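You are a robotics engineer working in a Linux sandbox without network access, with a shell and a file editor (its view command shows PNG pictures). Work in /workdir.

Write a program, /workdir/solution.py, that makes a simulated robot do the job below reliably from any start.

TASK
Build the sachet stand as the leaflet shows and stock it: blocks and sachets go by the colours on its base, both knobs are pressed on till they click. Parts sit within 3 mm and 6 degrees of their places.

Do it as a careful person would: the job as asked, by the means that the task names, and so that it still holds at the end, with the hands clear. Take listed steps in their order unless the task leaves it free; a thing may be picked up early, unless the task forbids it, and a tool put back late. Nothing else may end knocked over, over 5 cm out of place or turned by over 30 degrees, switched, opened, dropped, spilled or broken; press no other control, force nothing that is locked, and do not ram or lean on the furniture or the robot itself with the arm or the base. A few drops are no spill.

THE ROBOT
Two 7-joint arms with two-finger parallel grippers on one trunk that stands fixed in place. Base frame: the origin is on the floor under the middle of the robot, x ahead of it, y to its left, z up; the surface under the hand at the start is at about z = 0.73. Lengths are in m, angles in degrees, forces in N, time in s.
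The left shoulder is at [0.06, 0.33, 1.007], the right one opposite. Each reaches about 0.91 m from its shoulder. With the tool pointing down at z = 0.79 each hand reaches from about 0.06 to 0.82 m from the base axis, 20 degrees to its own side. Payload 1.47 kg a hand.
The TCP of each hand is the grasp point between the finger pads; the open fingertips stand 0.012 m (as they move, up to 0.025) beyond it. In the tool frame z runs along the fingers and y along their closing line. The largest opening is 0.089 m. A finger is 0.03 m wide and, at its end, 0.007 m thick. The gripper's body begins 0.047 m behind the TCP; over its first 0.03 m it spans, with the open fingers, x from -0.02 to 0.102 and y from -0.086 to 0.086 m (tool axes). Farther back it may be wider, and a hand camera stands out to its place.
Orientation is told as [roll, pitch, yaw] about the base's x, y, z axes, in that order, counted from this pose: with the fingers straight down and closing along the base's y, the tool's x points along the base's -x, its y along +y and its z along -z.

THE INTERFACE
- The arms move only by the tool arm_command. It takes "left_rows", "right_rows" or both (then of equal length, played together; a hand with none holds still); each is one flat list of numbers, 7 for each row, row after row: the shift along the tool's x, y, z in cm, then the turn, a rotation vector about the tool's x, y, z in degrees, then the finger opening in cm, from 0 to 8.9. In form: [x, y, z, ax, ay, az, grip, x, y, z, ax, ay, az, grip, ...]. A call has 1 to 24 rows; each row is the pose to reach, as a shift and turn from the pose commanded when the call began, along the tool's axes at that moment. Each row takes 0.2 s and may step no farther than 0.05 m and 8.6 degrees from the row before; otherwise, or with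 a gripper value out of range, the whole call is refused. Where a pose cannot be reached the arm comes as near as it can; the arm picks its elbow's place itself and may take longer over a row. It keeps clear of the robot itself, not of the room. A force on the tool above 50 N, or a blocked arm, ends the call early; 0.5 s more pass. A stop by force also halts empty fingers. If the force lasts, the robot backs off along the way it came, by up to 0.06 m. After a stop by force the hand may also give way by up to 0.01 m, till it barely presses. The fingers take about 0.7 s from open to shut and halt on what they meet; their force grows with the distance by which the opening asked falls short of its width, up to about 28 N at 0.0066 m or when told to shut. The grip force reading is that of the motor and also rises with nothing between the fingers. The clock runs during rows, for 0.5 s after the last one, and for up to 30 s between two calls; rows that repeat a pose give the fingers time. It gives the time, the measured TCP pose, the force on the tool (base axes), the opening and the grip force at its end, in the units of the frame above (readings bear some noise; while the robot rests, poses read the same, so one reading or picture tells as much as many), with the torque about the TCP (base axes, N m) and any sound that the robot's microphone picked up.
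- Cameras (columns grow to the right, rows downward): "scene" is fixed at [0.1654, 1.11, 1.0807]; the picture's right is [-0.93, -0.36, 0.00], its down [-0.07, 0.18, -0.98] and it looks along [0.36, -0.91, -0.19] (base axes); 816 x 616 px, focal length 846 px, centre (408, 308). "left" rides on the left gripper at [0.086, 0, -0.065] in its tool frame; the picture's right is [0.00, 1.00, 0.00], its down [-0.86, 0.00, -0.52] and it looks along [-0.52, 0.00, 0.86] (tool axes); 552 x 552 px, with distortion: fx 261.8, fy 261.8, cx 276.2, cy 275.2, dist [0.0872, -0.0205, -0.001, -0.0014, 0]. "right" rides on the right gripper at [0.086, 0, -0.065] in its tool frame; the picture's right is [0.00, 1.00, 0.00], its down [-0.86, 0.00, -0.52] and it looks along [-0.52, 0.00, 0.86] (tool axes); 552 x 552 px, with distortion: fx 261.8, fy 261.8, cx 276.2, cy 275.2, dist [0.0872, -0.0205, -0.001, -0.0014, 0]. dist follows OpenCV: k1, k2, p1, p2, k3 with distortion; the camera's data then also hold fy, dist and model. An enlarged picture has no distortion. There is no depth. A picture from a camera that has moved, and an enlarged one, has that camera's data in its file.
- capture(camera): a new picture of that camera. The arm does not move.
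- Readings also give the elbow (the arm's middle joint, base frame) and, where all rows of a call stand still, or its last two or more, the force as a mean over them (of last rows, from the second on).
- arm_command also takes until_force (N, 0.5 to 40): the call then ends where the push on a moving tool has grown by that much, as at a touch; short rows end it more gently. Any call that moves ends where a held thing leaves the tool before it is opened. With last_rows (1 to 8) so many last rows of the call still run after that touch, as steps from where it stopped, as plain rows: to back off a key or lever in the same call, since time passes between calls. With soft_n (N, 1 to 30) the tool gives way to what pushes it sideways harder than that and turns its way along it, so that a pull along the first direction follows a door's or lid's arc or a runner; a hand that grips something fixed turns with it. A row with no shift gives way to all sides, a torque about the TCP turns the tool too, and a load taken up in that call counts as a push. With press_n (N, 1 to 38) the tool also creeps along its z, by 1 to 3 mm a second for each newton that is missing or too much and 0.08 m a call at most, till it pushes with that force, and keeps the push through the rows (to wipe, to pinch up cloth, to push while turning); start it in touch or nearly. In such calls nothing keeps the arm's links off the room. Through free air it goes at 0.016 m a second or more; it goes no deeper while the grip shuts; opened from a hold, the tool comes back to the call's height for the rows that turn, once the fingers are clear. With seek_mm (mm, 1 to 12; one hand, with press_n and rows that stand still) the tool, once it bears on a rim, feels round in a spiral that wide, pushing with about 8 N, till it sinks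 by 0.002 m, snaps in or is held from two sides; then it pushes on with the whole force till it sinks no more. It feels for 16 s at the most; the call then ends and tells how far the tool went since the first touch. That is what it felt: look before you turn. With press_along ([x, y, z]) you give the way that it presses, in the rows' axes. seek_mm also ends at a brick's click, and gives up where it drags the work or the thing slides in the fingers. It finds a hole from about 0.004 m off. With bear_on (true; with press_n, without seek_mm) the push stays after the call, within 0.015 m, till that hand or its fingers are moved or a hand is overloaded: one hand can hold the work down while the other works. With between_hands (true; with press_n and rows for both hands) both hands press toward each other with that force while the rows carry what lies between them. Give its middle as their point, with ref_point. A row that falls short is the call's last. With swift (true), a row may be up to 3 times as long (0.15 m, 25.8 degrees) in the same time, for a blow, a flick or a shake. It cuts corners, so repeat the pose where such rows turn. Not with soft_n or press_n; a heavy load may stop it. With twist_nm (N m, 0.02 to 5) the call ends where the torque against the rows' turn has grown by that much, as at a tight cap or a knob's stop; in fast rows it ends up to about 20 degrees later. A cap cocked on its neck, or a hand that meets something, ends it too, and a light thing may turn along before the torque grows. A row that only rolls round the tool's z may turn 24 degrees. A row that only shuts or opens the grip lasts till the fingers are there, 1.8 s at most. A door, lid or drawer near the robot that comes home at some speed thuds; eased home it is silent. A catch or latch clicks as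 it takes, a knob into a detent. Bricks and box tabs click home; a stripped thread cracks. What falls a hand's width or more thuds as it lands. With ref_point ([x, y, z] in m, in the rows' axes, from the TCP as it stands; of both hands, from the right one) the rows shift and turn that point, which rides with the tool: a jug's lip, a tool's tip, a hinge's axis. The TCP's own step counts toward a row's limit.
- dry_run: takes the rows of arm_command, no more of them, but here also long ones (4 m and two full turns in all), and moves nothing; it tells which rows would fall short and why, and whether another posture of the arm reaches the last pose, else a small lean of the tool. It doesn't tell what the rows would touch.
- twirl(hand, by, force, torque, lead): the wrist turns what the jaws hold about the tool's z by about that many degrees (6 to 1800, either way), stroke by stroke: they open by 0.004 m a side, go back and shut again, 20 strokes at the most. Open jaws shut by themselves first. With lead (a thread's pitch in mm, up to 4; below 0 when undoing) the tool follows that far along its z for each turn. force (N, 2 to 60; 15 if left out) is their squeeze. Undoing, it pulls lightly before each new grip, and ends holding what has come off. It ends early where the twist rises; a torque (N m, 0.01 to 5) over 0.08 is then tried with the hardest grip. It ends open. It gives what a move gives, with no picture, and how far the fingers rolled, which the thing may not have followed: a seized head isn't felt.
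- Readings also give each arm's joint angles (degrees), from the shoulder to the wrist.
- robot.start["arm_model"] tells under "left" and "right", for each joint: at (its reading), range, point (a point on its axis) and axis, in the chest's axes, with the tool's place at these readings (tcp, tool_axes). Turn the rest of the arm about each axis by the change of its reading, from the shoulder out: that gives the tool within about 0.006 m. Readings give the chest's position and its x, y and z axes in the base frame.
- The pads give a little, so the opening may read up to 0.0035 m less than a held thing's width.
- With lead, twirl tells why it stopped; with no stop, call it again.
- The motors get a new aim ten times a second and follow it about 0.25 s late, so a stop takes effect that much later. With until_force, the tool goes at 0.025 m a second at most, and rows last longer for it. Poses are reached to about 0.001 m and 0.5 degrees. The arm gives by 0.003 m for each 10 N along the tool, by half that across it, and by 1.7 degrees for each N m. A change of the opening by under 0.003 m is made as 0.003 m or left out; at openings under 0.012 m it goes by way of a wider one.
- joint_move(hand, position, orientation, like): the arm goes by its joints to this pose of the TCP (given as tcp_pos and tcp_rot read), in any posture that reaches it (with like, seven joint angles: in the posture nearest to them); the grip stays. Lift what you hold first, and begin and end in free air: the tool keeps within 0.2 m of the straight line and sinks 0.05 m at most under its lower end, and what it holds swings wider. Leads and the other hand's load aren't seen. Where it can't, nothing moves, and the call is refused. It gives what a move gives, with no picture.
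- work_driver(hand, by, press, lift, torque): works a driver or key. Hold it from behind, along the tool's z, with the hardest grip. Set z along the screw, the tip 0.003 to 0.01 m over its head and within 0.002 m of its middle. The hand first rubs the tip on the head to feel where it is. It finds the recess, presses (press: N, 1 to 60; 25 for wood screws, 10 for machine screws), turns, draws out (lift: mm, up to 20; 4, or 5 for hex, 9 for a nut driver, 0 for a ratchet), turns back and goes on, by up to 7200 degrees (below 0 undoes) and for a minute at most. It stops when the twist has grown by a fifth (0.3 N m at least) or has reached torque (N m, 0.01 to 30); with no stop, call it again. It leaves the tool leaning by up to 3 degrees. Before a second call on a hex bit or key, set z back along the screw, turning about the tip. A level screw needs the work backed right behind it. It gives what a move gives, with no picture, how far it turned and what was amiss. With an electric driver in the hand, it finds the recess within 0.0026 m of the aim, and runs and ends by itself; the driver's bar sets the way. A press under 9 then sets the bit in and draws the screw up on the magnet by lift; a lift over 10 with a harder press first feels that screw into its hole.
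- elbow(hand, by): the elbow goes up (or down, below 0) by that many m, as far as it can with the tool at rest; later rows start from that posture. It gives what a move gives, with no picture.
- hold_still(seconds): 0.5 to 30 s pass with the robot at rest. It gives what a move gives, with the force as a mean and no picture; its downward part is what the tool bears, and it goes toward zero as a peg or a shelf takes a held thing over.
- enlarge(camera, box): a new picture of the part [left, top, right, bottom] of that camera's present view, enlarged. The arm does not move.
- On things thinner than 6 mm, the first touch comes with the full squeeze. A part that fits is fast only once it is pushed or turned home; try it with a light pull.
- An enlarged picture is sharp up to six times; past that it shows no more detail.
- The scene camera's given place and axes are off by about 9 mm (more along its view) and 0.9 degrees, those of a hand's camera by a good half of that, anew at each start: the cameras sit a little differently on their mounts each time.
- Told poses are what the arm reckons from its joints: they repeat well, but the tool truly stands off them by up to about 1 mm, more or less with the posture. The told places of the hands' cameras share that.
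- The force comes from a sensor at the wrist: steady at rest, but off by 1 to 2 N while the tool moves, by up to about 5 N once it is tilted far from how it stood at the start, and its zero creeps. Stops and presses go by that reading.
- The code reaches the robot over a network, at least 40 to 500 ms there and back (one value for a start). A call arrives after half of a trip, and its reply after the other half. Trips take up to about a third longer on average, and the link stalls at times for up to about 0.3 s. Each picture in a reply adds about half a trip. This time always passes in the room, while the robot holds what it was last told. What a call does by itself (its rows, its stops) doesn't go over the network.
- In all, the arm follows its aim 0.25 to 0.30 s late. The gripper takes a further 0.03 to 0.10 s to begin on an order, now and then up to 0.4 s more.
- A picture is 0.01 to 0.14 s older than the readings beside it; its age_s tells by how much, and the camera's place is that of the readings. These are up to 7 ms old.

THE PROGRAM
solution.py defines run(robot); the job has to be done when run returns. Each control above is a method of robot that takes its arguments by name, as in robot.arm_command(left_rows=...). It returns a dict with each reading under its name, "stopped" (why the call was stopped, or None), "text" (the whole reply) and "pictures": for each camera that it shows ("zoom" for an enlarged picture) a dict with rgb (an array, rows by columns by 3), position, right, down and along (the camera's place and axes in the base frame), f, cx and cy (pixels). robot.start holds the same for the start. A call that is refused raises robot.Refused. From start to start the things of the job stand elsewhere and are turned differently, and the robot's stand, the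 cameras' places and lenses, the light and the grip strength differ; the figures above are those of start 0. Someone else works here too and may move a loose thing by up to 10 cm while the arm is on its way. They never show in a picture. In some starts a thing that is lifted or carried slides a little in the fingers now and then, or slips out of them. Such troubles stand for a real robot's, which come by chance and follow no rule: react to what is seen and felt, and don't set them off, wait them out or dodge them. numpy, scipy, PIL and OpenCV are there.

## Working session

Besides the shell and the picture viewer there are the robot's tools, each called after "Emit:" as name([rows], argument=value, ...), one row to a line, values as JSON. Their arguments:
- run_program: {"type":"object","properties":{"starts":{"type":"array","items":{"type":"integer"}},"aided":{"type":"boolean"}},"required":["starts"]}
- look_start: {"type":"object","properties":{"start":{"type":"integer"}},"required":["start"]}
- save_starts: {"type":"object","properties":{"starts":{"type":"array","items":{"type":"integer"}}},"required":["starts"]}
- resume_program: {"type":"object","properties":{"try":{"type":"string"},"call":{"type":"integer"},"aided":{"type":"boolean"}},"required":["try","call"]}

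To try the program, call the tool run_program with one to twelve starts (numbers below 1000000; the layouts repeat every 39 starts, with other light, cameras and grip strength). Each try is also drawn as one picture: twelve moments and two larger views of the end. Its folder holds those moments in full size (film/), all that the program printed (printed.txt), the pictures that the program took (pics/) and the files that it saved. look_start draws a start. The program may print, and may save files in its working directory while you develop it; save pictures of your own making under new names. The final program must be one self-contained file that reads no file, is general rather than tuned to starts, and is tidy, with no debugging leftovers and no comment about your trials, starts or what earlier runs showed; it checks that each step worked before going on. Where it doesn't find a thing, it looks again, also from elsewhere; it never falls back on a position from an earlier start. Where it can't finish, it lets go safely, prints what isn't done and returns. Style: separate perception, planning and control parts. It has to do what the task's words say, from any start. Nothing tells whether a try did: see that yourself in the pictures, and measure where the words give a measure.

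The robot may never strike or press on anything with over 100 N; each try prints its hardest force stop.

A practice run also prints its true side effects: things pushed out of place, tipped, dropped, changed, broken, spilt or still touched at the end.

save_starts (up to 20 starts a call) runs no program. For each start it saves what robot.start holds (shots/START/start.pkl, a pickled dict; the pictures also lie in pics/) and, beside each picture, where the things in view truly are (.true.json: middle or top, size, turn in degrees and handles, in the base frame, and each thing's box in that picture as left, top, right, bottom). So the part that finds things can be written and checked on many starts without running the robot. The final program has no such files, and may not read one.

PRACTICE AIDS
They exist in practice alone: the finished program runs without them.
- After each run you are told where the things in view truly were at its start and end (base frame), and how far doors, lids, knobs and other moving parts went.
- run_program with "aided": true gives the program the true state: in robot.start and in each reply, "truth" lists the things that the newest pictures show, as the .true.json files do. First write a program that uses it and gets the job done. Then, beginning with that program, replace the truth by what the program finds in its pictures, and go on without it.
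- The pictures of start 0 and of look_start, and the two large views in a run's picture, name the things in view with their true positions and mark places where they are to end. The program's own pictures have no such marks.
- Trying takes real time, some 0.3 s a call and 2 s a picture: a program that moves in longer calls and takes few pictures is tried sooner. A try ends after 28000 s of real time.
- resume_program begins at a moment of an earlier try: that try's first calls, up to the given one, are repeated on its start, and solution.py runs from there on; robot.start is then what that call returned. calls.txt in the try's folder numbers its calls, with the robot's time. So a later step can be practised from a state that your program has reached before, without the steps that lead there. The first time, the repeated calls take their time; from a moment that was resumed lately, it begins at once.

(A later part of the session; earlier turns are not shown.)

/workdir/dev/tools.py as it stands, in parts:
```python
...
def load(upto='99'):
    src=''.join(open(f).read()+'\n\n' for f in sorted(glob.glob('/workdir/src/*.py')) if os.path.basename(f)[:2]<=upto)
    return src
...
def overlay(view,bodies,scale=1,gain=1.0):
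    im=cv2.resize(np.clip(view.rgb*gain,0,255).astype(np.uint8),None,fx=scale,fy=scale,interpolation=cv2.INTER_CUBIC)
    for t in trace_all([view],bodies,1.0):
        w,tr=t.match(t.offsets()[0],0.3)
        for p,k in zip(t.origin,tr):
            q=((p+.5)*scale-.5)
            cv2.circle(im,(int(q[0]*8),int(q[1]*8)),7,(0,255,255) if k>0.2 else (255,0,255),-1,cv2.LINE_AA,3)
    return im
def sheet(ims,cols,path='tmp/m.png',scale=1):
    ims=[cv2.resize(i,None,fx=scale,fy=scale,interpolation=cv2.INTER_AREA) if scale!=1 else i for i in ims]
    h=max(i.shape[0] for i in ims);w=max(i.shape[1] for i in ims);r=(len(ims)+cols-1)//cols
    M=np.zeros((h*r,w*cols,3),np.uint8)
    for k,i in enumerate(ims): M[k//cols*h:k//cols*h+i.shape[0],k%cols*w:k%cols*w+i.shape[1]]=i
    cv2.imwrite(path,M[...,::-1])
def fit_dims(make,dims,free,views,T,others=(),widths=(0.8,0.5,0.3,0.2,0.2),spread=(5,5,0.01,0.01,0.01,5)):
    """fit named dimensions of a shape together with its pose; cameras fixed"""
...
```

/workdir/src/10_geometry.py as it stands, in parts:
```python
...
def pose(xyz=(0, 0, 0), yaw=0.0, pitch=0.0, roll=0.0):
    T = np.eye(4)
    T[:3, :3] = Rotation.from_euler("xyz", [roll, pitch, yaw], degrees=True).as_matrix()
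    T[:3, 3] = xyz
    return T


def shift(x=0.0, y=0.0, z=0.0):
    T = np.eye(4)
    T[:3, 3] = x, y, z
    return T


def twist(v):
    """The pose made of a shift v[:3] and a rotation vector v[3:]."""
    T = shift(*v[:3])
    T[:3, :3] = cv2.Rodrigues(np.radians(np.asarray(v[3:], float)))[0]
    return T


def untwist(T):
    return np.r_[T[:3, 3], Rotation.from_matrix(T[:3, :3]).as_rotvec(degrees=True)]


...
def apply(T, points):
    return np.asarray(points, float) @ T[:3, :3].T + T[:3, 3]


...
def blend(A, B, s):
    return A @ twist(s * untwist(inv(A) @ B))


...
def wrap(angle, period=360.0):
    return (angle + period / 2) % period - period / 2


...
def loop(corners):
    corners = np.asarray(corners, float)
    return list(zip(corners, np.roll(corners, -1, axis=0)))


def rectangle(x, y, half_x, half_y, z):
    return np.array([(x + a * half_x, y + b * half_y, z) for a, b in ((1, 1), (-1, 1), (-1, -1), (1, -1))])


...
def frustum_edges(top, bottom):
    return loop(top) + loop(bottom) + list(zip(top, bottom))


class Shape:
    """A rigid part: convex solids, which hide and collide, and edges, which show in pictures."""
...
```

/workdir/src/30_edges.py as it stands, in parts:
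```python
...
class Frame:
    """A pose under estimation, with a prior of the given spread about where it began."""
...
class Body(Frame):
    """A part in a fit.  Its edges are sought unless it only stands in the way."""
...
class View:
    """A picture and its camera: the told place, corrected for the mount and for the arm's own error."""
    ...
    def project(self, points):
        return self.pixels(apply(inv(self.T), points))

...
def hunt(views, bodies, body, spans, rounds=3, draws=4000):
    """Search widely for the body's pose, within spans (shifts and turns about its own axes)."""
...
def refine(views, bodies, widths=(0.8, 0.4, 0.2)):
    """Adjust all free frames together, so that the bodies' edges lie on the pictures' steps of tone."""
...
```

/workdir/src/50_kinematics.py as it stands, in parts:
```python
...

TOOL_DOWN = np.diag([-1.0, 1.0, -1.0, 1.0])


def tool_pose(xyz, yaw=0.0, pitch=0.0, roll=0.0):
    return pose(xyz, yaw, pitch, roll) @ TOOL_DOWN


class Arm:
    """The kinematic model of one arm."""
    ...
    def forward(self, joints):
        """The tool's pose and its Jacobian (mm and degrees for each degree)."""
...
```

```bash
cd /workdir; cat >> src/50_kinematics.py <<'E'

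    def step_to(self, joints, goal, rounds=12):
        """The joints for goal that lie nearest to the given ones, or None."""
        joints = np.array(joints, float)
        for _ in range(rounds):
            T, J = self.forward(joints)
            turn = np.degrees(cv2.Rodrigues(goal[:3, :3] @ T[:3, :3].T)[0].ravel())
            miss = np.r_[goal[:3, 3] - T[:3, 3], turn]
            if np.abs(miss).max() < 0.2:
                return joints
            step = J.T @ np.linalg.solve(J @ J.T + 1e-3 * np.eye(6), miss)
            joints += step * min(1.0, 25 / np.abs(step).max())
        return None

    def slack(self, joints):
        """Degrees left to the nearest end of a joint; a straight elbow counts as one."""
        return min((joints - self.low).min(), (self.high - joints).min(), joints[3] - STRAIGHT_ELBOW)

    def spare_reach(self, goal):
        """Millimetres by which the wrist could go farther from the shoulder."""
        shoulder = apply(inv(goal), self.shoulder)
        wrist = apply(inv(self.tool), self.points[5])
        longest = np.linalg.norm(np.diff(self.points[[0, 3, 5]], axis=0), axis=1).sum()
        return longest - np.hypot(np.hypot(*shoulder[:2]) - np.hypot(*wrist[:2]), shoulder[2] - wrist[2])

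    def posture(self, goal, swing=0.0):
        """Joints for goal with the elbow up, or swung aside by about that angle; None if out of reach."""
        if self.spare_reach(goal) < 3:
            return None
        way = goal[:3, 3] - 200 * goal[:3, 2] - self.shoulder
        azimuth = np.degrees(np.arctan2(way[1], way[0])) * self.axes[0, 2]
        joints = np.array([azimuth - swing, 15.0, 1.3 * swing, 95.0, 0.0, 75.0, 0.0])
        T, J = self.forward(joints)
        joints[6] = np.sign(J[3:, 6] @ T[:3, 2]) * untwist(inv(T) @ goal)[5]
        T = self.forward(joints)[0]
        for s in (0.34, 0.67, 1.0):
            joints = self.step_to(joints, blend(T, goal, s))
            if joints is None:
                return None
        joints[6] = wrap(joints[6])
        return joints

    def follow(self, joints, path):
        """The joints at the end of a path of poses and the least slack on the way."""
        T, least = self.forward(joints)[0], self.slack(joints)
        for goal in path:
            length, angle = gap(T, goal)
            count = int(max(length / 60, angle / 25)) + 1
            for k in range(count):
                joints = self.step_to(joints, between(T, goal, (k + 1) / count))
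                if joints is None:
                    return None, -np.inf
                least = min(least, self.slack(joints))
            T = goal
        return joints, least
E
python3 - <<'E'
s=open('/workdir/src/50_kinematics.py').read()
s=s.replace('''TOOL_DOWN = np.diag([-1.0, 1.0, -1.0, 1.0])
''','''TOOL_DOWN = np.diag([-1.0, 1.0, -1.0, 1.0])
STRAIGHT_ELBOW = 25.0
''').replace('between(T, goal','blend(T, goal')
open('/workdir/src/50_kinematics.py','w').write(s)
E
cat > src/70_control.py <<'E'
# ----------------------------------------------------------------------------
# Control: one hand, its camera and its force sensor.
# ----------------------------------------------------------------------------

FULLY_OPEN = 88.8


class Trouble(Exception):
    """A step did not go as planned."""


class Hand:
    def __init__(self, robot, side):
        self.robot, self.side, self.reading = robot, side, robot.start
        chest = shift(*(1000 * np.array(robot.start["chest position"])))
        chest[:3, :3] = np.array(robot.start["chest axes"]).T
        self.arm = Arm(robot.start["arm_model"][side], chest)
        self.aim = self.measured
        self.opening = min(self.width, FULLY_OPEN)
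        self.mount = Frame()
        self.sight = np.zeros(3)

    def read(self, name):
        return np.array(self.reading[f"{self.side}_{name}"], float)

    @property
    def measured(self):
        roll, pitch, yaw = self.read("tcp_rot")
        return tool_pose(1000 * self.read("tcp_pos"), yaw, pitch, roll)

    @property
    def joints(self):
        return self.read("joint angles")

    @property
    def width(self):
        return 1000 * float(self.read("grip_width"))

    @property
    def force(self):
        return self.read("wrist_force")

    def settle(self):
        """In free air the measured pose tells what is commanded."""
        length, angle = gap(self.aim, self.measured)
        if length > 0.8 or angle > 0.25:
            self.aim = self.measured

    def play(self, poses, **options):
        """One call that goes through the poses.  Returns why it ended early, or None."""
        rows = []
        for T in poses:
            v = untwist(inv(self.aim) @ T)
            rows += [*(v[:3] / 10), *v[3:], self.opening / 10]
        self.reading = self.robot.arm_command(**{f"{self.side}_rows": [float(v) for v in rows]}, **options)
        short = next((key for key in self.reading if "out of reach" in key), None)
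        early = self.reading["stopped"] or short
        self.aim = self.measured if early else poses[-1]
        return early

    def move(self, *path, step=35.0, turn=8.0, rest=0, **options):
        """Go along straight lines through the poses.  Returns why it ended early, or None."""
        poses, T = [], self.aim
        for goal in path:
            length, angle = gap(T, goal)
            count = int(max(length / step, angle / turn) - 1e-6) + 1
            poses += [blend(T, goal, (k + 1) / count) for k in range(count)]
            T = goal
        poses += [T] * rest
        while poses:
            count = 1
            while count < min(24, len(poses)) and gap(self.aim, poses[count])[1] < 170:
                count += 1
            early = self.play(poses[:count], **options)
            if early:
                return early
            poses = poses[count:]
        return None

    def go(self, *path, **options):
        early = self.move(*path, **options)
        if early:
            raise Trouble(f"the {self.side} arm did not get there ({early})")

    def swing(self, goal, joints):
        """Go by the joints to goal, in the given posture."""
        roll, pitch, yaw = Rotation.from_matrix((goal @ TOOL_DOWN)[:3, :3]).as_euler("xyz", degrees=True)
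        self.reading = self.robot.joint_move(hand=self.side, position=[float(v) / 1000 for v in goal[:3, 3]],
                                             orientation=[float(roll), float(pitch), float(yaw)],
                                             like=[float(v) for v in joints])
        self.aim = goal
        self.settle()

    def grip(self, opening, rest=1):
        self.opening = float(np.clip(opening, 0, FULLY_OPEN))
        return self.play([self.aim] * (1 + rest))
E
cat > dev/mk.sh <<'E'
#!/bin/bash
# mk.sh [extra files]: assemble solution.py
cd /workdir
python3 - "$@" <<'P'
import glob,sys
fs=sorted(glob.glob('src/*.py'))+sys.argv[1:]
open('solution.py','w').write('\n\n\n'.join(open(f).read().strip('\n') for f in fs)+'\n')
P
E
chmod +x dev/mk.sh
cat > dev/rec.py <<'E'
import pickle
LOG=[]
CAMT=np.eye(4);CAMT[:3,:3]=Rotation.from_euler('xyz',[-31.13,0,90],degrees=True).as_matrix();CAMT[:3,3]=[86,0,-65]
def shot(h,tag,pts=None,pad=8,**extra):
    if pts is None: pic=h.robot.capture(camera=h.side)['pictures'][h.side]
    else:
        q=apply(inv(h.measured@CAMT),np.atleast_2d(pts)); n=q[:,:2]/q[:,2:]; r2=(n**2).sum(1,keepdims=True)
        uv=n*(1+.0872*r2-.0205*r2**2)*261.8+276
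        pic=h.robot.enlarge(camera=h.side,box=[int(np.clip(v,0,552)) for v in (*(uv.min(0)-pad),*(uv.max(0)+pad))])['pictures']['zoom']
    LOG.append(dict(tag=tag,hand=h.side,pic=pic,read={k:v for k,v in h.reading.items() if k not in('pictures','text')},**extra))
def aimat(target,dist,yaw,pitch,off=0):
    T=tool_pose((0,0,0),yaw,pitch); a=np.radians(31.1-off)
    T[:3,3]=np.array(target)-T[:3,:3]@np.array([-np.sin(a),0,np.cos(a)])*dist-T[:3,:3]@CAMT[:3,3]
    return T
def sw(h,T):
    q=max((q for q in (h.arm.posture(T,s) for s in (0,-30,30)) if q is not None),key=lambda q:min(h.arm.slack(q),20))
    h.swing(T,q); print(h.side,'swing',T[:3,3].round(),q.round(),h.joints)
def st(h,tag=''): print(tag,h.side,h.reading['time'],h.measured[:3,3].round(1),h.read('tcp_rot'),'F',h.force,'T',h.read('wrist_torque'),'w',round(h.width,1),h.read('grasp_force'),h.reading['stopped'],{k:v for k,v in h.reading.items() if not k.startswith(('left_','right_','chest','text','pictures','time','stopped')) and 'allow' not in k})
def save(): pickle.dump(LOG,open('log.pkl','wb'))
E
cat > dev/e5.py <<'E'
def run(robot):
  try:
    L=Hand(robot,'left');R=Hand(robot,'right')
    sw(R,tool_pose((450,-400,1020),180))
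    # rack views
    rack=box(455,735,210,375,730,900)
    for yaw,pitch,d,off in ((180,15,330,0),(90,-10,380,0),(270,-10,380,0),(20,-10,380,0)):
        sw(L,aimat((595,290,790),d,yaw,pitch,off)); shot(L,'rack',rack); shot(L,'racka',box(455,600,210,375,730,780)); shot(L,'rackb',box(590,735,210,375,730,780))
    sw(L,tool_pose((500,100,1050),180))
    srack=box(485,705,-280,-190,730,820)
    for yaw,pitch,d,off in ((180,15,280,0),(90,-10,300,0),(270,-10,300,0),(-20,-10,300,0)):
        sw(R,aimat((595,-235,780),d,yaw,pitch,off)); shot(R,'srack',srack); shot(R,'sracka',box(485,570,-280,-190,730,820)); shot(R,'block',box(410,500,-190,-100,730,770)); shot(R,'blue',box(600,690,-190,-110,730,770))
    S=np.array([500,100,1000.])
    sw(R,aimat(S,280,90,-45,14))
    for yaw in (180,90):
        L.go(tool_pose(S-[0,0,30],yaw))
        for g in (88.8,50,20,6):
            L.grip(g); st(L); shot(R,f'grip{yaw}_{g}',box(400,600,100,100,940,1120),other=L.measured,w=L.width)
    def show(name,P,g,lift,hw,up,down,yaw0=180):
        L.opening=g; L.go(tool_pose((P[0],P[1],1000),yaw0)); L.go(tool_pose(P,yaw0),step=20); st(L,'at')
        L.grip(0); st(L,'shut'); L.go(tool_pose((P[0],P[1],1060),yaw0),step=20); st(L,'lifted')
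        for yaw in (180,130,90):
            L.go(tool_pose(S+[0,0,lift],yaw),rest=2); c=S+[0,0,lift]
            shot(R,f'{name}{yaw}',c+box(-hw,hw,-10,10,-down,up),other=L.measured)
            if yaw==180:
                shot(L,f'{name}own')
                for k,(sx,sz) in enumerate(((-1,-1),(1,-1),(0,1))):
                    shot(R,f'{name}det{k}',c+[sx*(hw-28),0,(-down+28) if sz<0 else up-25]+box(-30,30,0,0,-30,30),other=L.measured)
        L.go(tool_pose((P[0],P[1],1060),yaw0)); L.go(tool_pose(np.array(P)+[0,0,30],yaw0)); L.move(tool_pose(P,yaw0),step=4,until_force=6); st(L,'back'); L.grip(g); L.go(tool_pose((P[0],P[1],1000),yaw0))
    show('board',(527,272,875),30,60,60,25,145)
    show('sign',(595,234,787),20,10,50,10,55)
    show('rail',(595,348,783),24,10,130,10,50)
  finally: save()
E
dev/mk.sh dev/rec.py dev/e5.py
```

```text
(no output)
```

Emit:
run_program(starts=[0])

```text
start 0: the program ran to its end; ended at 142 s after 114 calls; force stops 0; side effects: none; picture: runs/008_start0/film.png
truly, at the start (base frame, m): stand base middle [0.587, 0.039, 0.738], turned -83.0 degrees; end board middle [0.527, 0.272, 0.816], turned 0.0 degrees; side rail middle [0.595, 0.348, 0.755], turned 0.0 degrees; end board middle [0.663, 0.272, 0.816], turned 0.0 degrees; side rail middle [0.595, 0.31, 0.755], turned 0.0 degrees; top bar middle [0.459, 0.063, 0.736], turned -82.0 degrees; drinks sign middle [0.595, 0.234, 0.758], turned 0.0 degrees; sachet block middle [0.716, -0.056, 0.748], turned 6.0 degrees; lime sachet middle [0.58, -0.235, 0.775], turned -90.0 degrees; lime sachet middle [0.682, -0.235, 0.775], turned -90.0 degrees; sachet block middle [0.455, -0.145, 0.748], turned -12.0 degrees; cherry sachet middle [0.509, -0.235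, 0.775], turned -90.0 degrees; cherry sachet middle [0.611, -0.235, 0.775], turned -90.0 degrees; sachet block middle [0.644, -0.151, 0.748], turned -3.0 degrees; plum sachet middle [0.543, -0.235, 0.775], turned -90.0 degrees; plum sachet middle [0.645, -0.235, 0.775], turned -90.0 degrees
truly, at the end (base frame, m): stand base middle [0.587, 0.039, 0.738], turned -83.0 degrees; end board middle [0.527, 0.273, 0.816], turned 0.0 degrees; side rail middle [0.595, 0.348, 0.755], turned 0.0 degrees; end board middle [0.663, 0.272, 0.816], turned 0.0 degrees; side rail middle [0.595, 0.31, 0.755], turned 0.0 degrees; top bar middle [0.459, 0.063, 0.736], turned -82.0 degrees; drinks sign middle [0.595, 0.234, 0.758], turned 0.0 degrees; sachet block middle [0.716, -0.056, 0.748], turned 6.0 degrees; lime sachet middle [0.58, -0.235, 0.775], turned -90.0 degrees; lime sachet middle [0.682, -0.235, 0.775], turned -90.0 degrees; sachet block middle [0.455, -0.145, 0.748], turned -12.0 degrees; cherry sachet middle [0.509, -0.235, 0.775], turned -90.0 degrees; cherry sachet middle [0.611, -0.235, 0.775], turned -90.0 degrees; sachet block middle [0.644, -0.151, 0.748], turned -3.0 degrees; plum sachet middle [0.543, -0.235, 0.775], turned -90.0 degrees; plum sachet middle [0.645, -0.235, 0.775], turned -90.0 degrees
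1146.] [ 14.  -4.   3. 105.  46.  71.  94.] [  8.7  -4.3   7.7 104.9  46.6  71.2  93.8]
 left 43.6 [499.8 100.2 970.3] [-1.000e-01  1.000e-01 -1.799e+02] F [-0.2  0.4  0.3] T [-0.07 -0.03 -0.01] w 88.8 0.0 None {}
 left 45.2 [499.8 100.2 970.3] [-1.000e-01  1.000e-01 -1.799e+02] F [-0.1  0.4  0.3] T [-0.06 -0.01  0.  ] w 50.0 0.1 None {}
 left 46.8 [499.8 100.2 970.3] [-1.000e-01  1.000e-01 -1.799e+02] F [-0.1  0.5  0.1] T [-0.07 -0.01  0.  ] w 20.0 0.2 None {}
 left 48.1 [499.8 100.2 970.3] [-1.000e-01  1.000e-01 -1.799e+02] F [-0.2  0.3  0.3] T [-0.05 -0.03 -0.01] w 6.0 0.0 None {}
 left 53.0 [499.6 100.2 970.2] [-0.2  0.2 90.2] F [-0.2  0.4  0.3] T [-0.07 -0.03  0.  ] w 88.8 0.1 None {}
 left 54.5 [499.6 100.2 970.3] [-0.2  0.2 90.2] F [-0.2  0.5  0.2] T [-0.08 -0.02  0.  ] w 49.6 0.0 None {}
 left 56.2 [499.6 100.2 970.2] [-0.2  0.2 90.2] F [-0.3  0.5  0.3] T [-0.08 -0.04  0.  ] w 19.6 0.2 None {}
 left 57.6 [499.6 100.2 970.2] [-0.2  0.2 90.2] F [-0.1  0.5  0.2] T [-0.07 -0.01  0.  ] w 5.6 0.0 None {}
at left 62.8 [527.2 271.8 874.8] [  -0.3    0.  -179.8] F [-0.1  0.2  0.1] T [-0.04 -0.01 -0.01] w 29.6 0.0 None {}
shut left 64.2 [526.9 271.9 874.6] [  -0.2    0.  -179.8] F [-0.2  0.2  0.3] T [-0.05 -0.04 -0.01] w 6.0 27.0 None {}
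lifted left 66.9 [ 526.6  272.3 1059.2] [-3.000e-01 -1.000e-01 -1.799e+02] F [-0.3  0.6 -0.8] T [-0.08 -0.04  0.  ] w 6.0 27.4 None {}
back left 81.7 [527.1 272.2 875. ] [ 0.000e+00 -1.000e-01  1.799e+02] F [-0.2  0.4 -0.5] T [-0.06 -0.02  0.  ] w 6.0 26.9 None {}
at left 88.6 [594.8 234.2 787. ] [  0.    0.  179.9] F [-0.5  0.3  0. ] T [-0.05 -0.08  0.  ] w 20.0 0.0 None {}
shut left 89.8 [594.7 234.2 787. ] [  0.    0.  179.9] F [-0.5  0.2  0.2] T [-0.05 -0.08 -0.01] w 4.0 25.7 None {}
lifted left 93.4 [ 594.4  233.7 1060.2] [  0.    0.  179.9] F [-0.3  0.5  0.1] T [-0.06 -0.05  0.  ] w 4.0 26.1 None {}
back left 108.4 [595.1 234.  787.1] [1.000e-01 0.000e+00 1.799e+02] F [-0.5  0.2  0.1] T [-0.02 -0.08 -0.01] w 4.0 25.6 None {}
at left 117.5 [594.7 348.1 783.7] [1.000e-01 1.000e-01 1.799e+02] F [-0.4  0.2  0.4] T [-0.03 -0.06 -0.01] w 24.0 0.1 None {}
shut left 118.9 [594.6 348.1 783.6] [1.000e-01 1.000e-01 1.799e+02] F [-0.3  0.3  0.2] T [-0.04 -0.04 -0.01] w 6.0 27.1 None {}
lifted left 122.3 [ 594.7  348.2 1059.2] [1.000e-01 0.000e+00 1.798e+02] F [-0.1  0.2 -0.7] T [-0.03 -0.02  0.  ] w 6.0 27.3 None {}
back left 139.1 [594.8 347.5 783.5] [  0.    0.2 179.8] F [-0.1  0.5  1.3] T [-0.04 -0.28  0.01] w 6.0 27.2 None {}
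```

```bash
cd /workdir; cat > dev/t2.py <<'E'
from tools import *
log=pickle.load(open(sys.argv[1]+'/log.pkl','rb'))
cols,scale=int(sys.argv[2]),float(sys.argv[3])
ims=[]
for k in sys.argv[4:]:
    k,_,n=k.partition(':'); es=[e for e in log if e['tag']==k]
    for e in (es if n=='' else [es[int(n)]]): ims.append(np.ascontiguousarray((255*(e['pic']['rgb']/255.)**.8).astype(np.uint8)[::-1,::-1]))
sheet(ims,cols,scale=scale)
E
python3 dev/t2.py runs/008_start0 4 0.75 grip180_88.8 grip180_6 grip90_88.8 grip90_6 board180 boardown rail180 railown sign180 signown raildet0 boarddet0
```

```text
(no output)
```

View /workdir/tmp/m.png

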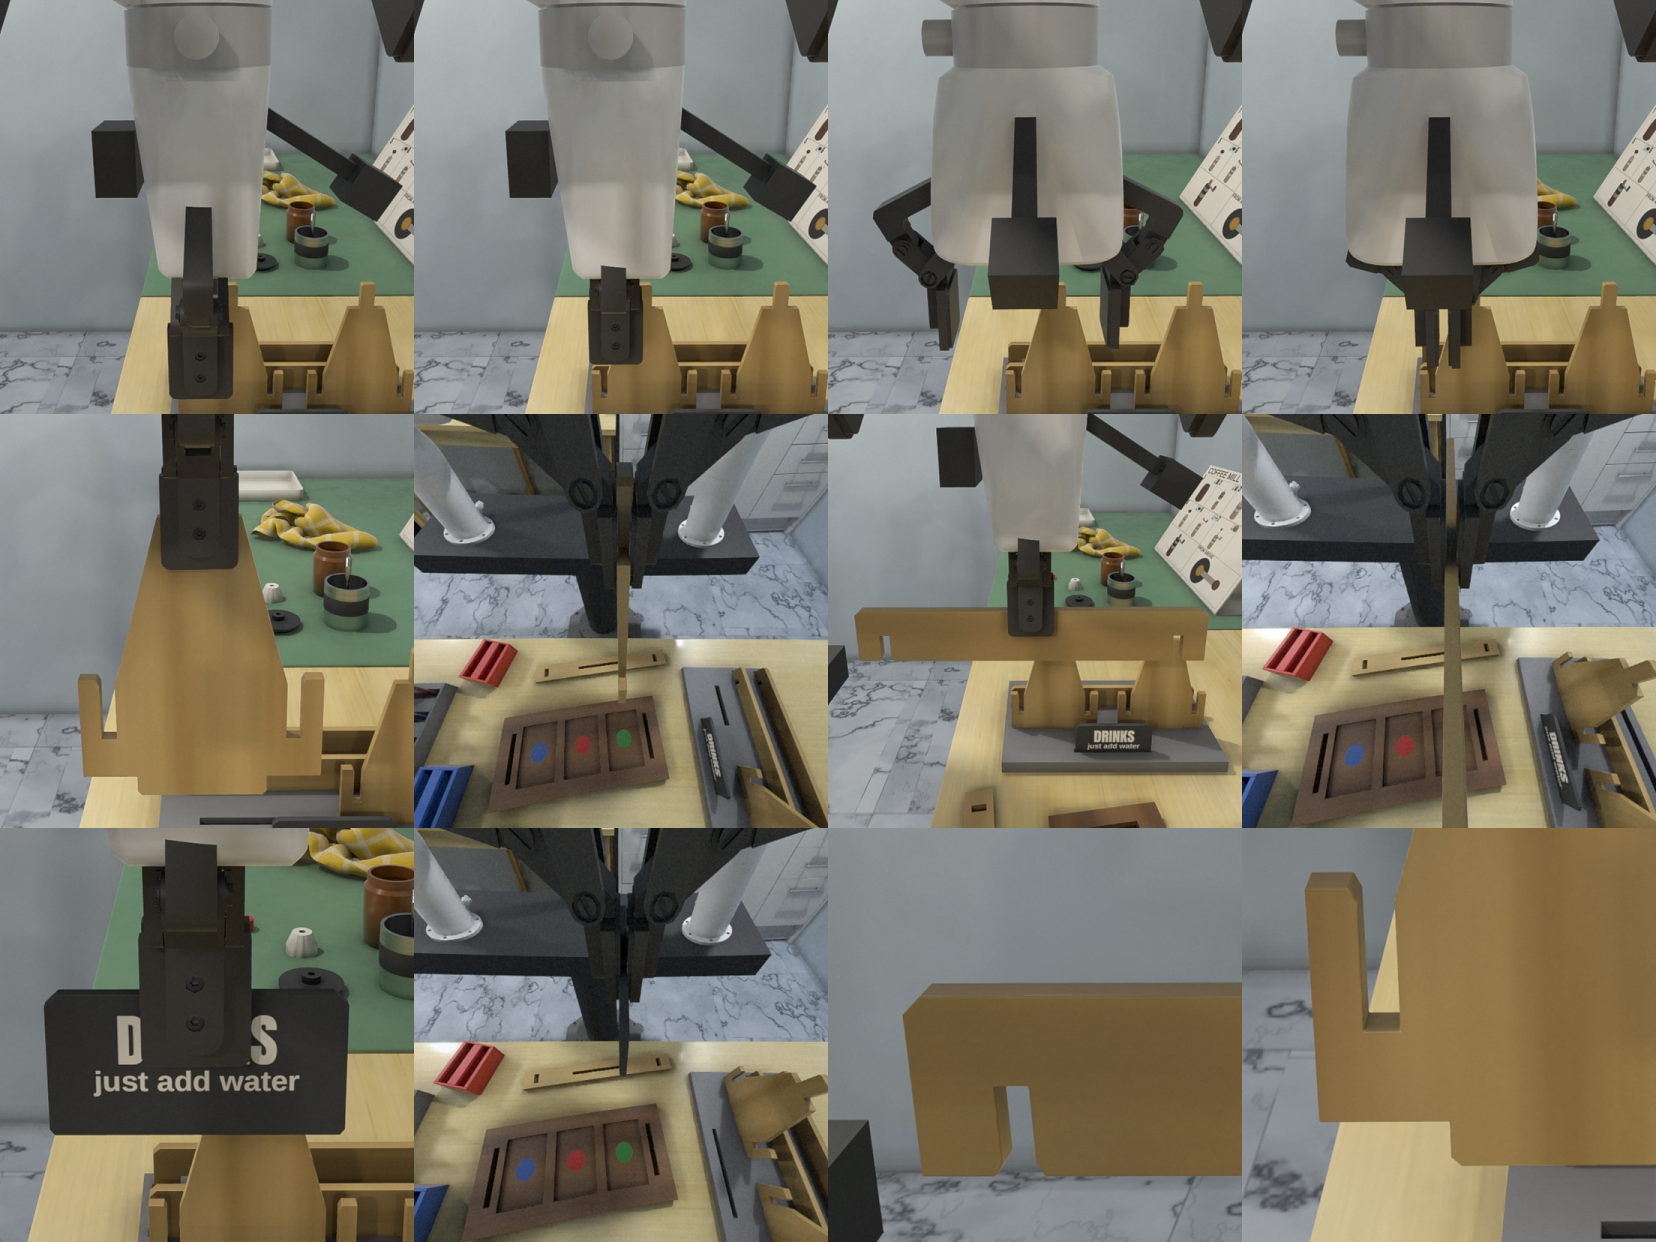

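```bash
cd /workdir; cat >> dev/tools.py <<'E'
MOUNT0={'left':Frame(twist([1.89,-0.31,7.52,0.36,-0.22,-0.09])),'right':Frame(twist([-3.42,1.37,-2,-0.31,0.01,0.19]))}
def getlog(run):
    log=pickle.load(open(glob.glob(f'/workdir/runs/{run:03d}_*/log.pkl')[0],'rb')); return log
def rect(view,O,U,V,ur,vr,S,gamma=.75,tick=10):
    """rectify: image right = U, image up = V"""
    u,v=np.meshgrid(np.arange(ur[0]*S,ur[1]*S)/S,np.arange(vr[1]*S,vr[0]*S,-1)/S)
    X=np.array(O,float)+u[...,None]*np.array(U,float)+v[...,None]*np.array(V,float)
    im=cv2.remap(view.rgb,view.project(X).astype(np.float32),None,cv2.INTER_CUBIC); im=(255*(im/255.)**gamma).astype(np.uint8)
    g=im.copy()
    for k in range(int(np.ceil(ur[0]/tick))*tick,int(ur[1]),tick):
        x=int((k-ur[0])*S); g[:,x]=(0,255,255); cv2.putText(im,str(k),(x+2,12),0,.38,(255,0,0));cv2.putText(g,str(k),(x+2,12),0,.38,(255,0,0))
    for k in range(int(np.ceil(vr[0]/tick))*tick+tick,int(vr[1]),tick):
        y=int((vr[1]-k)*S); g[y]=(0,255,255); cv2.putText(im,str(k),(0,y-2),0,.38,(255,0,0));cv2.putText(g,str(k),(0,y-2),0,.38,(255,0,0))
    return cv2.addWeighted(im,.7,g,.3,0)
E
cat > dev/t5.py <<'E'
from tools import *
D={e['tag']:e for e in getlog(8)}
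def V(k): return View(D[k]['pic'],MOUNT0[D[k]['hand']])
def O(k,dy,dz): return D[k]['other'][:3,3]+[0,dy,dz]
X,Z=(1,0,0),(0,0,1)
a=rect(V('board180'),O('board180',-3,-140),X,Z,(-60,60),(-5,170),5)
b=rect(V('raildet0'),O('raildet0',-3,-48.5),X,Z,(-130,-85),(-5,45),10,tick=5)
c=rect(V('boarddet0'),O('boarddet0',-3,-140),X,Z,(-60,-20),(-5,60),10,tick=5)
d=rect(V('sign180'),O('sign180',-2,-52),X,Z,(-50,50),(-5,60),5)
e=rect(V('grip90_6'),O('grip90_6',-15,0),X,Z,(-60,60),(-30,50),5)
M=np.zeros((900,1700,3),np.uint8)
for im,(x,y) in ((a,(0,0)),(b,(610,0)),(c,(1070,0)),(d,(610,520))): M[y:y+im.shape[0],x:x+im.shape[1]]=im
sheet([M[:,:1480]],1)
E
python3 dev/t5.py; python3 dev/t2.py runs/008_start0 4 0.75 rack:0 racka:0 rack:1 racka:2 srack:0 srack:3 sracka:1 sracka:3 block:0 block:1 blue:0 blue:2; cp tmp/m.png tmp/m2.png; python3 dev/t5.py
```

```text
(no output)
```

View /workdir/tmp/m.png

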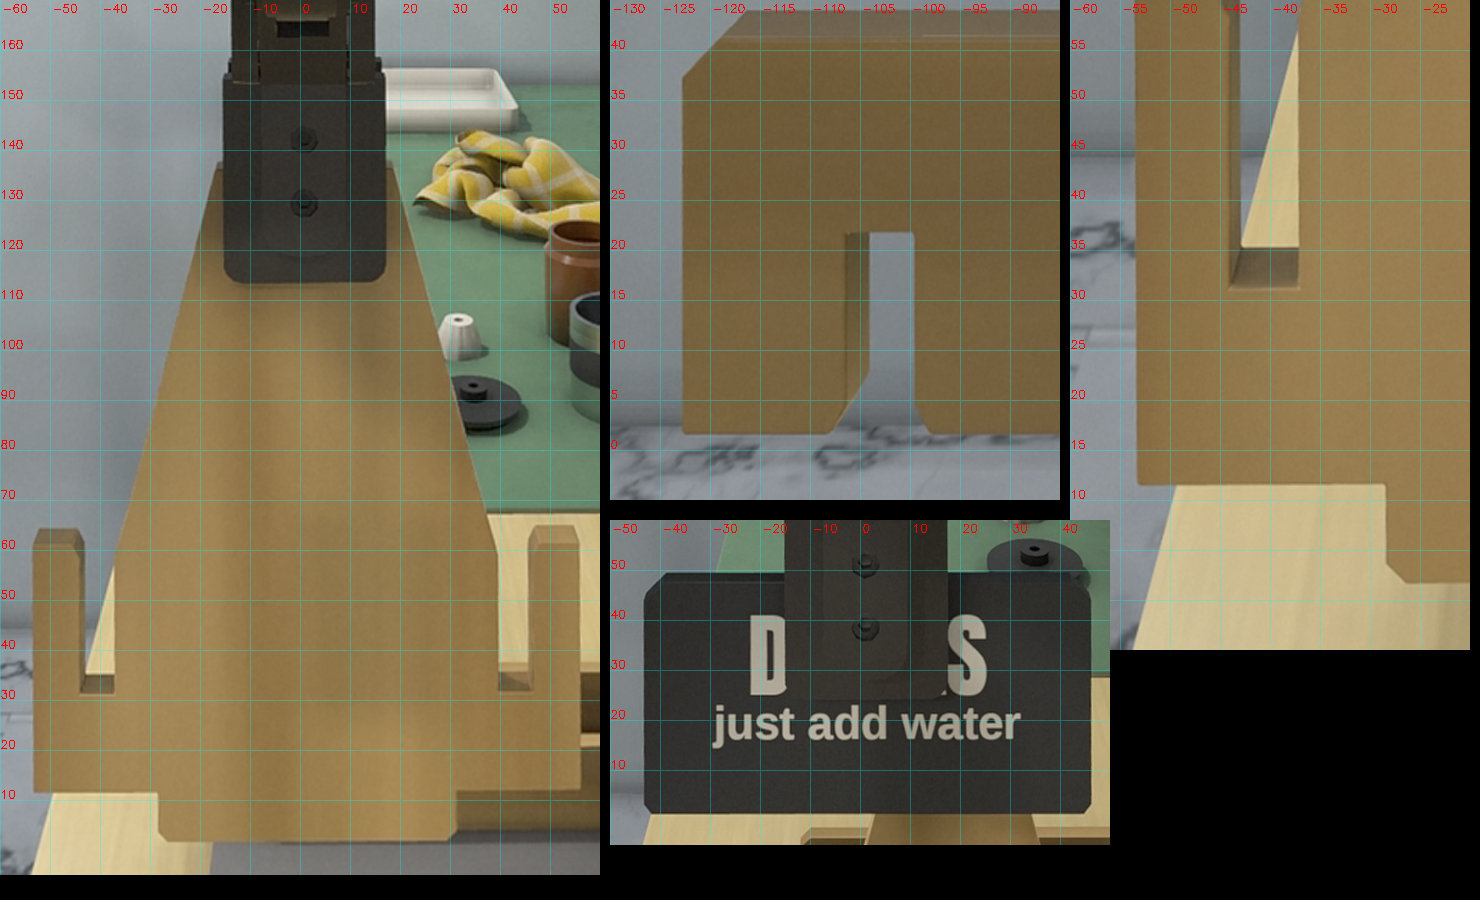

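View /workdir/tmp/m2.png

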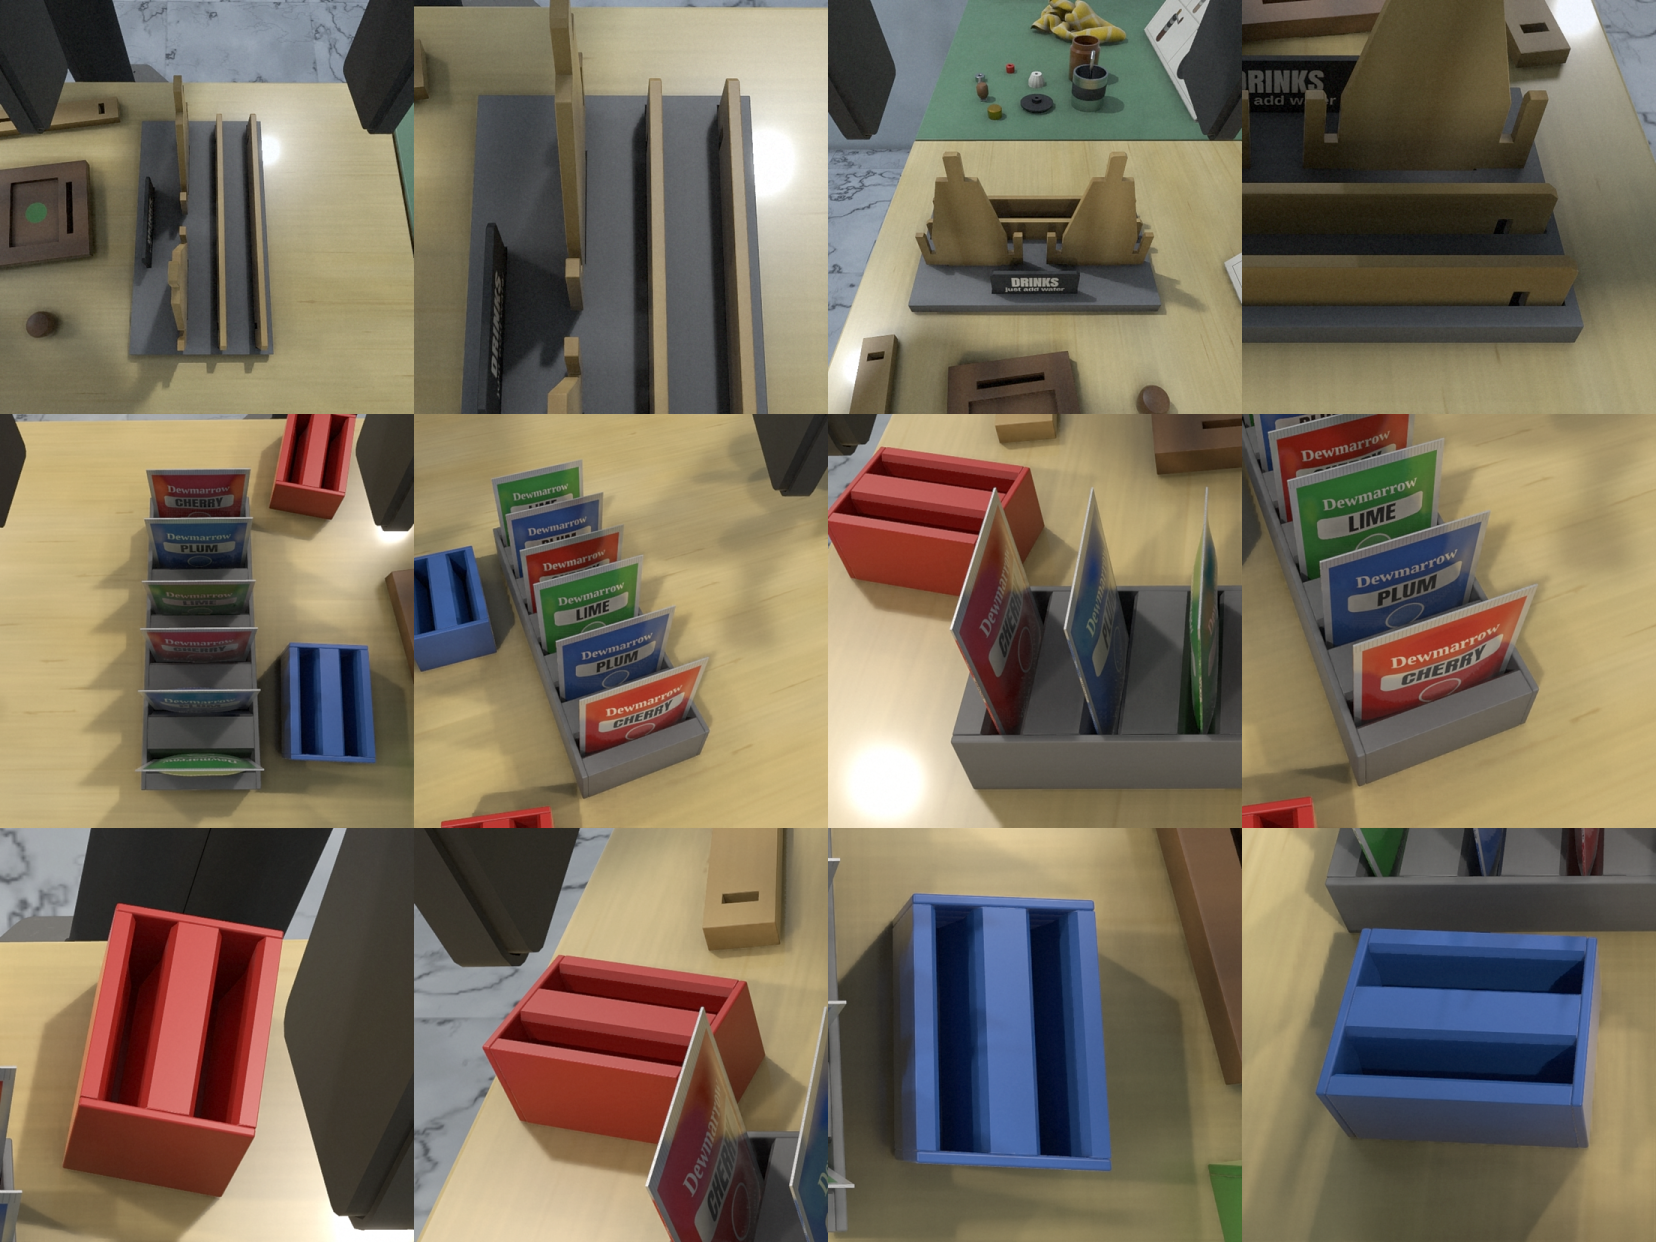

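```bash
cd /workdir; cat > dev/t6.py <<'E'
from tools import *
log=getlog(8); log5=getlog(5)
def V(e,play=(0,)*6): return View(e['pic'],MOUNT0[e['hand']],play=play)
def plate(half,t):
    o=np.array(half,float); o=np.vstack([o,o[::-1]*[-1,1]])
    f=[np.c_[o[:,0],np.full(len(o),s*t/2),o[:,1]] for s in(1,-1)]
    return frustum_edges(*f)
def prism(half,t): return [(sx*x,s*t/2,z) for x,z in half for sx in(1,-1) for s in(1,-1)]
def board(tab=30,tc=2,tz=2,sh=10,W=55,pt=60,c1=1.5,c1z=1.5,c2=1.5,c2z=3,no=45.5,ni=38.5,nz=30,bz=57,tw=17.5,sz=135,te=6,H=162,c3=1.5,c3z=2,t=6):
    half=[(tab-tc,0),(tab,tz),(tab,sh),(W,sh),(W,pt-c1z),(W-c1,pt),(no+c2,pt),(no,pt-c2z),(no,nz),(ni,nz),(ni,bz),(tw,sz),(te,sz),(te,H-c3z),(te-c3,H)]
    return Shape([prism(half[:2]+[(tab,20)],t),box(-W,W,-t/2,t/2,sh,nz),box(no,W,-t/2,t/2,sh,pt-2),box(-W,-no,-t/2,t/2,sh,pt-2),prism([(ni,sh),(ni,bz),(tw,sz)],t),prism([(te,100),(te,H-c3z),(te-c3,H)],t)],plate(half,t),2)
import inspect
def dflt(f): return {k:p.default for k,p in inspect.signature(f).parameters.items()}
def run(f,free,views,T,others=(),spread=(3,3,3,2,2,2),pre=None,widths=(0.8,0.5,0.3,0.2,0.15)):
    b=Body(f(),T,spread); hunt(views[:1],[b,*others],b,pre or (3,3,3,0,0,0)); refine(views,[b,*others],(1.5,.8,.4))
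    for v in views: v.play=Frame(v.play.T)
    d,b=fit_dims(f,dflt(f),free or list(dflt(f)),views,b.T,others,widths,spread)
    return [overlay(v,[b,*others]) for v in views]
P=(.5,.5,.5,.05,.05,.05)
ims=[]
if __name__=='__main__':
    es=[e for e in log if e['tag'] in('board180','boarddet0','boarddet1')]
    fing=Body(Shape([box(-16,16,-15,15,-25,60)]),shift(*es[0]['other'][:3,3]),sought=False)
    ims+=run(board,'tab tc tz sh pt c1 c1z c2 c2z no ni nz bz tw t'.split(),[V(e) for e in es],shift(*es[0]['other'][:3,3])@shift(0,0,-139),[fing])[1:2]
    es=[e for e in log if e['tag'] in('rack','racka')]
    ims+=run(board,'sh W pt no ni nz bz tw sz te H c3 c3z t'.split(),[V(e,P) for e in es],shift(527,272,735),spread=(3,3,.3,2,.1,1))[2:3]
    def rail(L=125,H=40,c=4,n=105,nw=3.5,nz=20,cx=1.7,cz=3,t=6):
        half=[(n-nw-cx,0),(n-nw,cz),(n-nw,nz),(n+nw,nz),(n+nw,cz),(n+nw+cx,0),(L,0),(L,H-c),(L-c,H)]
        return Shape([box(nw-n,n-nw,-t/2,t/2,0,H),prism([(L,nz),(L,H-c),(L-c,H)],t),box(n+nw,L,-t/2,t/2,0,30),box(-L,-n-nw,-t/2,t/2,0,30)],plate(half,t),2)
    es=[e for e in log if e['tag'] in('rail180','raildet0','raildet1')]
    fing.T=shift(*es[0]['other'][:3,3])
    ims+=run(rail,'H c n nw nz cx cz t'.split(),[V(e) for e in es],shift(*es[0]['other'][:3,3])@shift(0,0,-47.5),[fing])[1:2]
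    def sign(L=45,H=47,c=4,cx=1.5,cz=2,t=4):
        half=[(L-cx,0),(L,cz),(L,H-c),(L-c,H)]
        return Shape([prism(half,t)],plate(half,t),2)
    es=[e for e in log if e['tag'] in('sign180','signdet0','signdet1')]
    fing.T=shift(*es[0]['other'][:3,3])
    run(sign,'H c cx cz t'.split(),[V(e) for e in es],shift(*es[0]['other'][:3,3])@shift(0,0,-51),[fing])
    def block(L=37,W=26,H=36,s=13,sw=7.5,sl=34):
        e=frustum_edges(rectangle(0,0,L,W,H),rectangle(0,0,L,W,0))
        for k in(-1,1): e+=loop(rectangle(0,k*s,sl,sw,H))
        return Shape([box(-L,L,-W,W,0,H)],e,2)
    ims+=run(block,None,[V(e,P) for e in log if e['tag']=='blue'][::2],pose((644,-151,730),-3),spread=(3,3,.01,.01,.01,3))[:1]
    run(block,None,[V(e,P) for e in log if e['tag']=='block'],pose((455,-145,730),-12),spread=(3,3,.01,.01,.01,3))
    def bar(L=125,W=15,H=12,n=105,nx=3.7,ny=6.7,sl=45.5,sw=2.5):
        e=frustum_edges(rectangle(0,0,L,W,H),rectangle(0,0,L,W,0))+loop(rectangle(0,0,sl,sw,H))
        for k in(-1,1): e+=loop(rectangle(k*n,0,nx,ny,H))
        return Shape([box(-L,L,-W,W,0,H)],e,2)
    ims+=run(bar,None,[V(e,P) for e in log5 if e['tag']=='basez'][:13],pose((459,63,730),-82),spread=(3,3,.01,.01,.01,3))[2:3]
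    def srack(L=104,W=37,H=30,p=34,sw=7.5,sl=34):
        e=frustum_edges(rectangle(0,0,L,W,H),rectangle(0,0,L,W,0))
        for k in range(6): e+=loop(rectangle((k-2.5)*p,0,sw,sl,H))
        return Shape([box(-L,L,-W,W,0,H)],e,2)
    sach=[Body(Shape([box(-4,4,-33,33,0,82)]),shift(x,-235,734),sought=False) for x in(509,543,580,611,645,682)]
    ims+=run(srack,None,[V(e,P) for e in log if e['tag'] in('srack','sracka')],pose((595,-235,730),0),sach,spread=(3,3,.01,.01,.01,3),widths=(3,2,1,.5,.3,.2))[:1]
    def rack(L=135,W=72,H=15):
        return Shape([box(-L,L,-W,W,0,H)],frustum_edges(rectangle(0,0,L,W,H),rectangle(0,0,L,W,0)),2)
    ims+=run(rack,None,[V(e,P) for e in log if e['tag'] in('rack','racka','rackb')],pose((595,291,730),0),spread=(3,3,.01,.01,.01,3),widths=(3,2,1,.5,.3,.2))[:1]
    sheet(ims,4,scale=.8)
E
python3 dev/t6.py
```

```text
pose [501.4  100.72 920.74] 0.14 lean 0.51 tab=30.03±0.11 tc=1.61±1.03 tz=2.59±1.10 sh=9.96±0.13 pt=59.49±0.45 c1=0.03±0.15 c1z=0.10±0.40 c2=1.12±0.18 c2z=4.25±0.64 no=45.57±0.07 ni=38.62±0.07 nz=29.68±0.29 bz=56.27±0.44 tw=17.78±0.12 t=5.67±0.21
pose [527.02 272.67 734.61] 0.07 lean 0.03 sh=10.88±0.23 W=54.92±0.04 pt=60.62±0.22 no=45.55±0.05 ni=38.59±0.06 nz=30.47±0.27 bz=56.98±0.40 tw=17.93±0.07 sz=135.43±0.21 te=6.81±0.08 H=162.63±0.24 c3=1.72±0.20 c3z=2.43±0.30 t=5.89±0.04
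pose [501.31 101.   962.31] -0.2 lean 0.2 H=39.73±0.21 c=3.80±0.17 n=105.16±0.07 nw=3.55±0.06 nz=20.30±0.19 cx=1.71±0.37 cz=2.49±0.29 t=5.68±0.16
pose [501.33 101.18 958.3 ] -0.11 lean 0.08 H=46.85±0.45 c=3.84±0.16 cx=0.88±0.22 cz=3.90±0.73 t=3.48±0.24
pose [ 644.32 -151.68  730.  ] -2.7 lean 0.0 L=36.95±0.03 W=25.98±0.03 H=35.90±0.06 s=13.55±0.03 sw=7.33±0.03 sl=33.84±0.07
pose [ 454.67 -145.51  730.  ] -12.36 lean 0.0 L=36.69±0.03 W=25.97±0.02 H=36.06±0.03 s=13.52±0.02 sw=7.32±0.02 sl=33.96±0.05
pose [458.42  63.23 730.  ] -81.94 lean 0.0 L=125.07±0.11 W=14.95±0.02 H=11.89±0.06 n=105.17±0.10 nx=3.48±0.06 ny=7.61±0.07 sl=45.52±0.11 sw=2.41±0.02
pose [ 595.78 -235.13  730.  ] 0.11 lean 0.0 L=102.61±0.09 W=37.12±0.03 H=30.27±0.06 p=34.24±0.02 sw=7.56±0.04 sl=33.89±0.07
pose [596.9  290.64 730.  ] 0.07 lean 0.01 L=134.08±0.05 W=71.96±0.02 H=14.77±0.06
```

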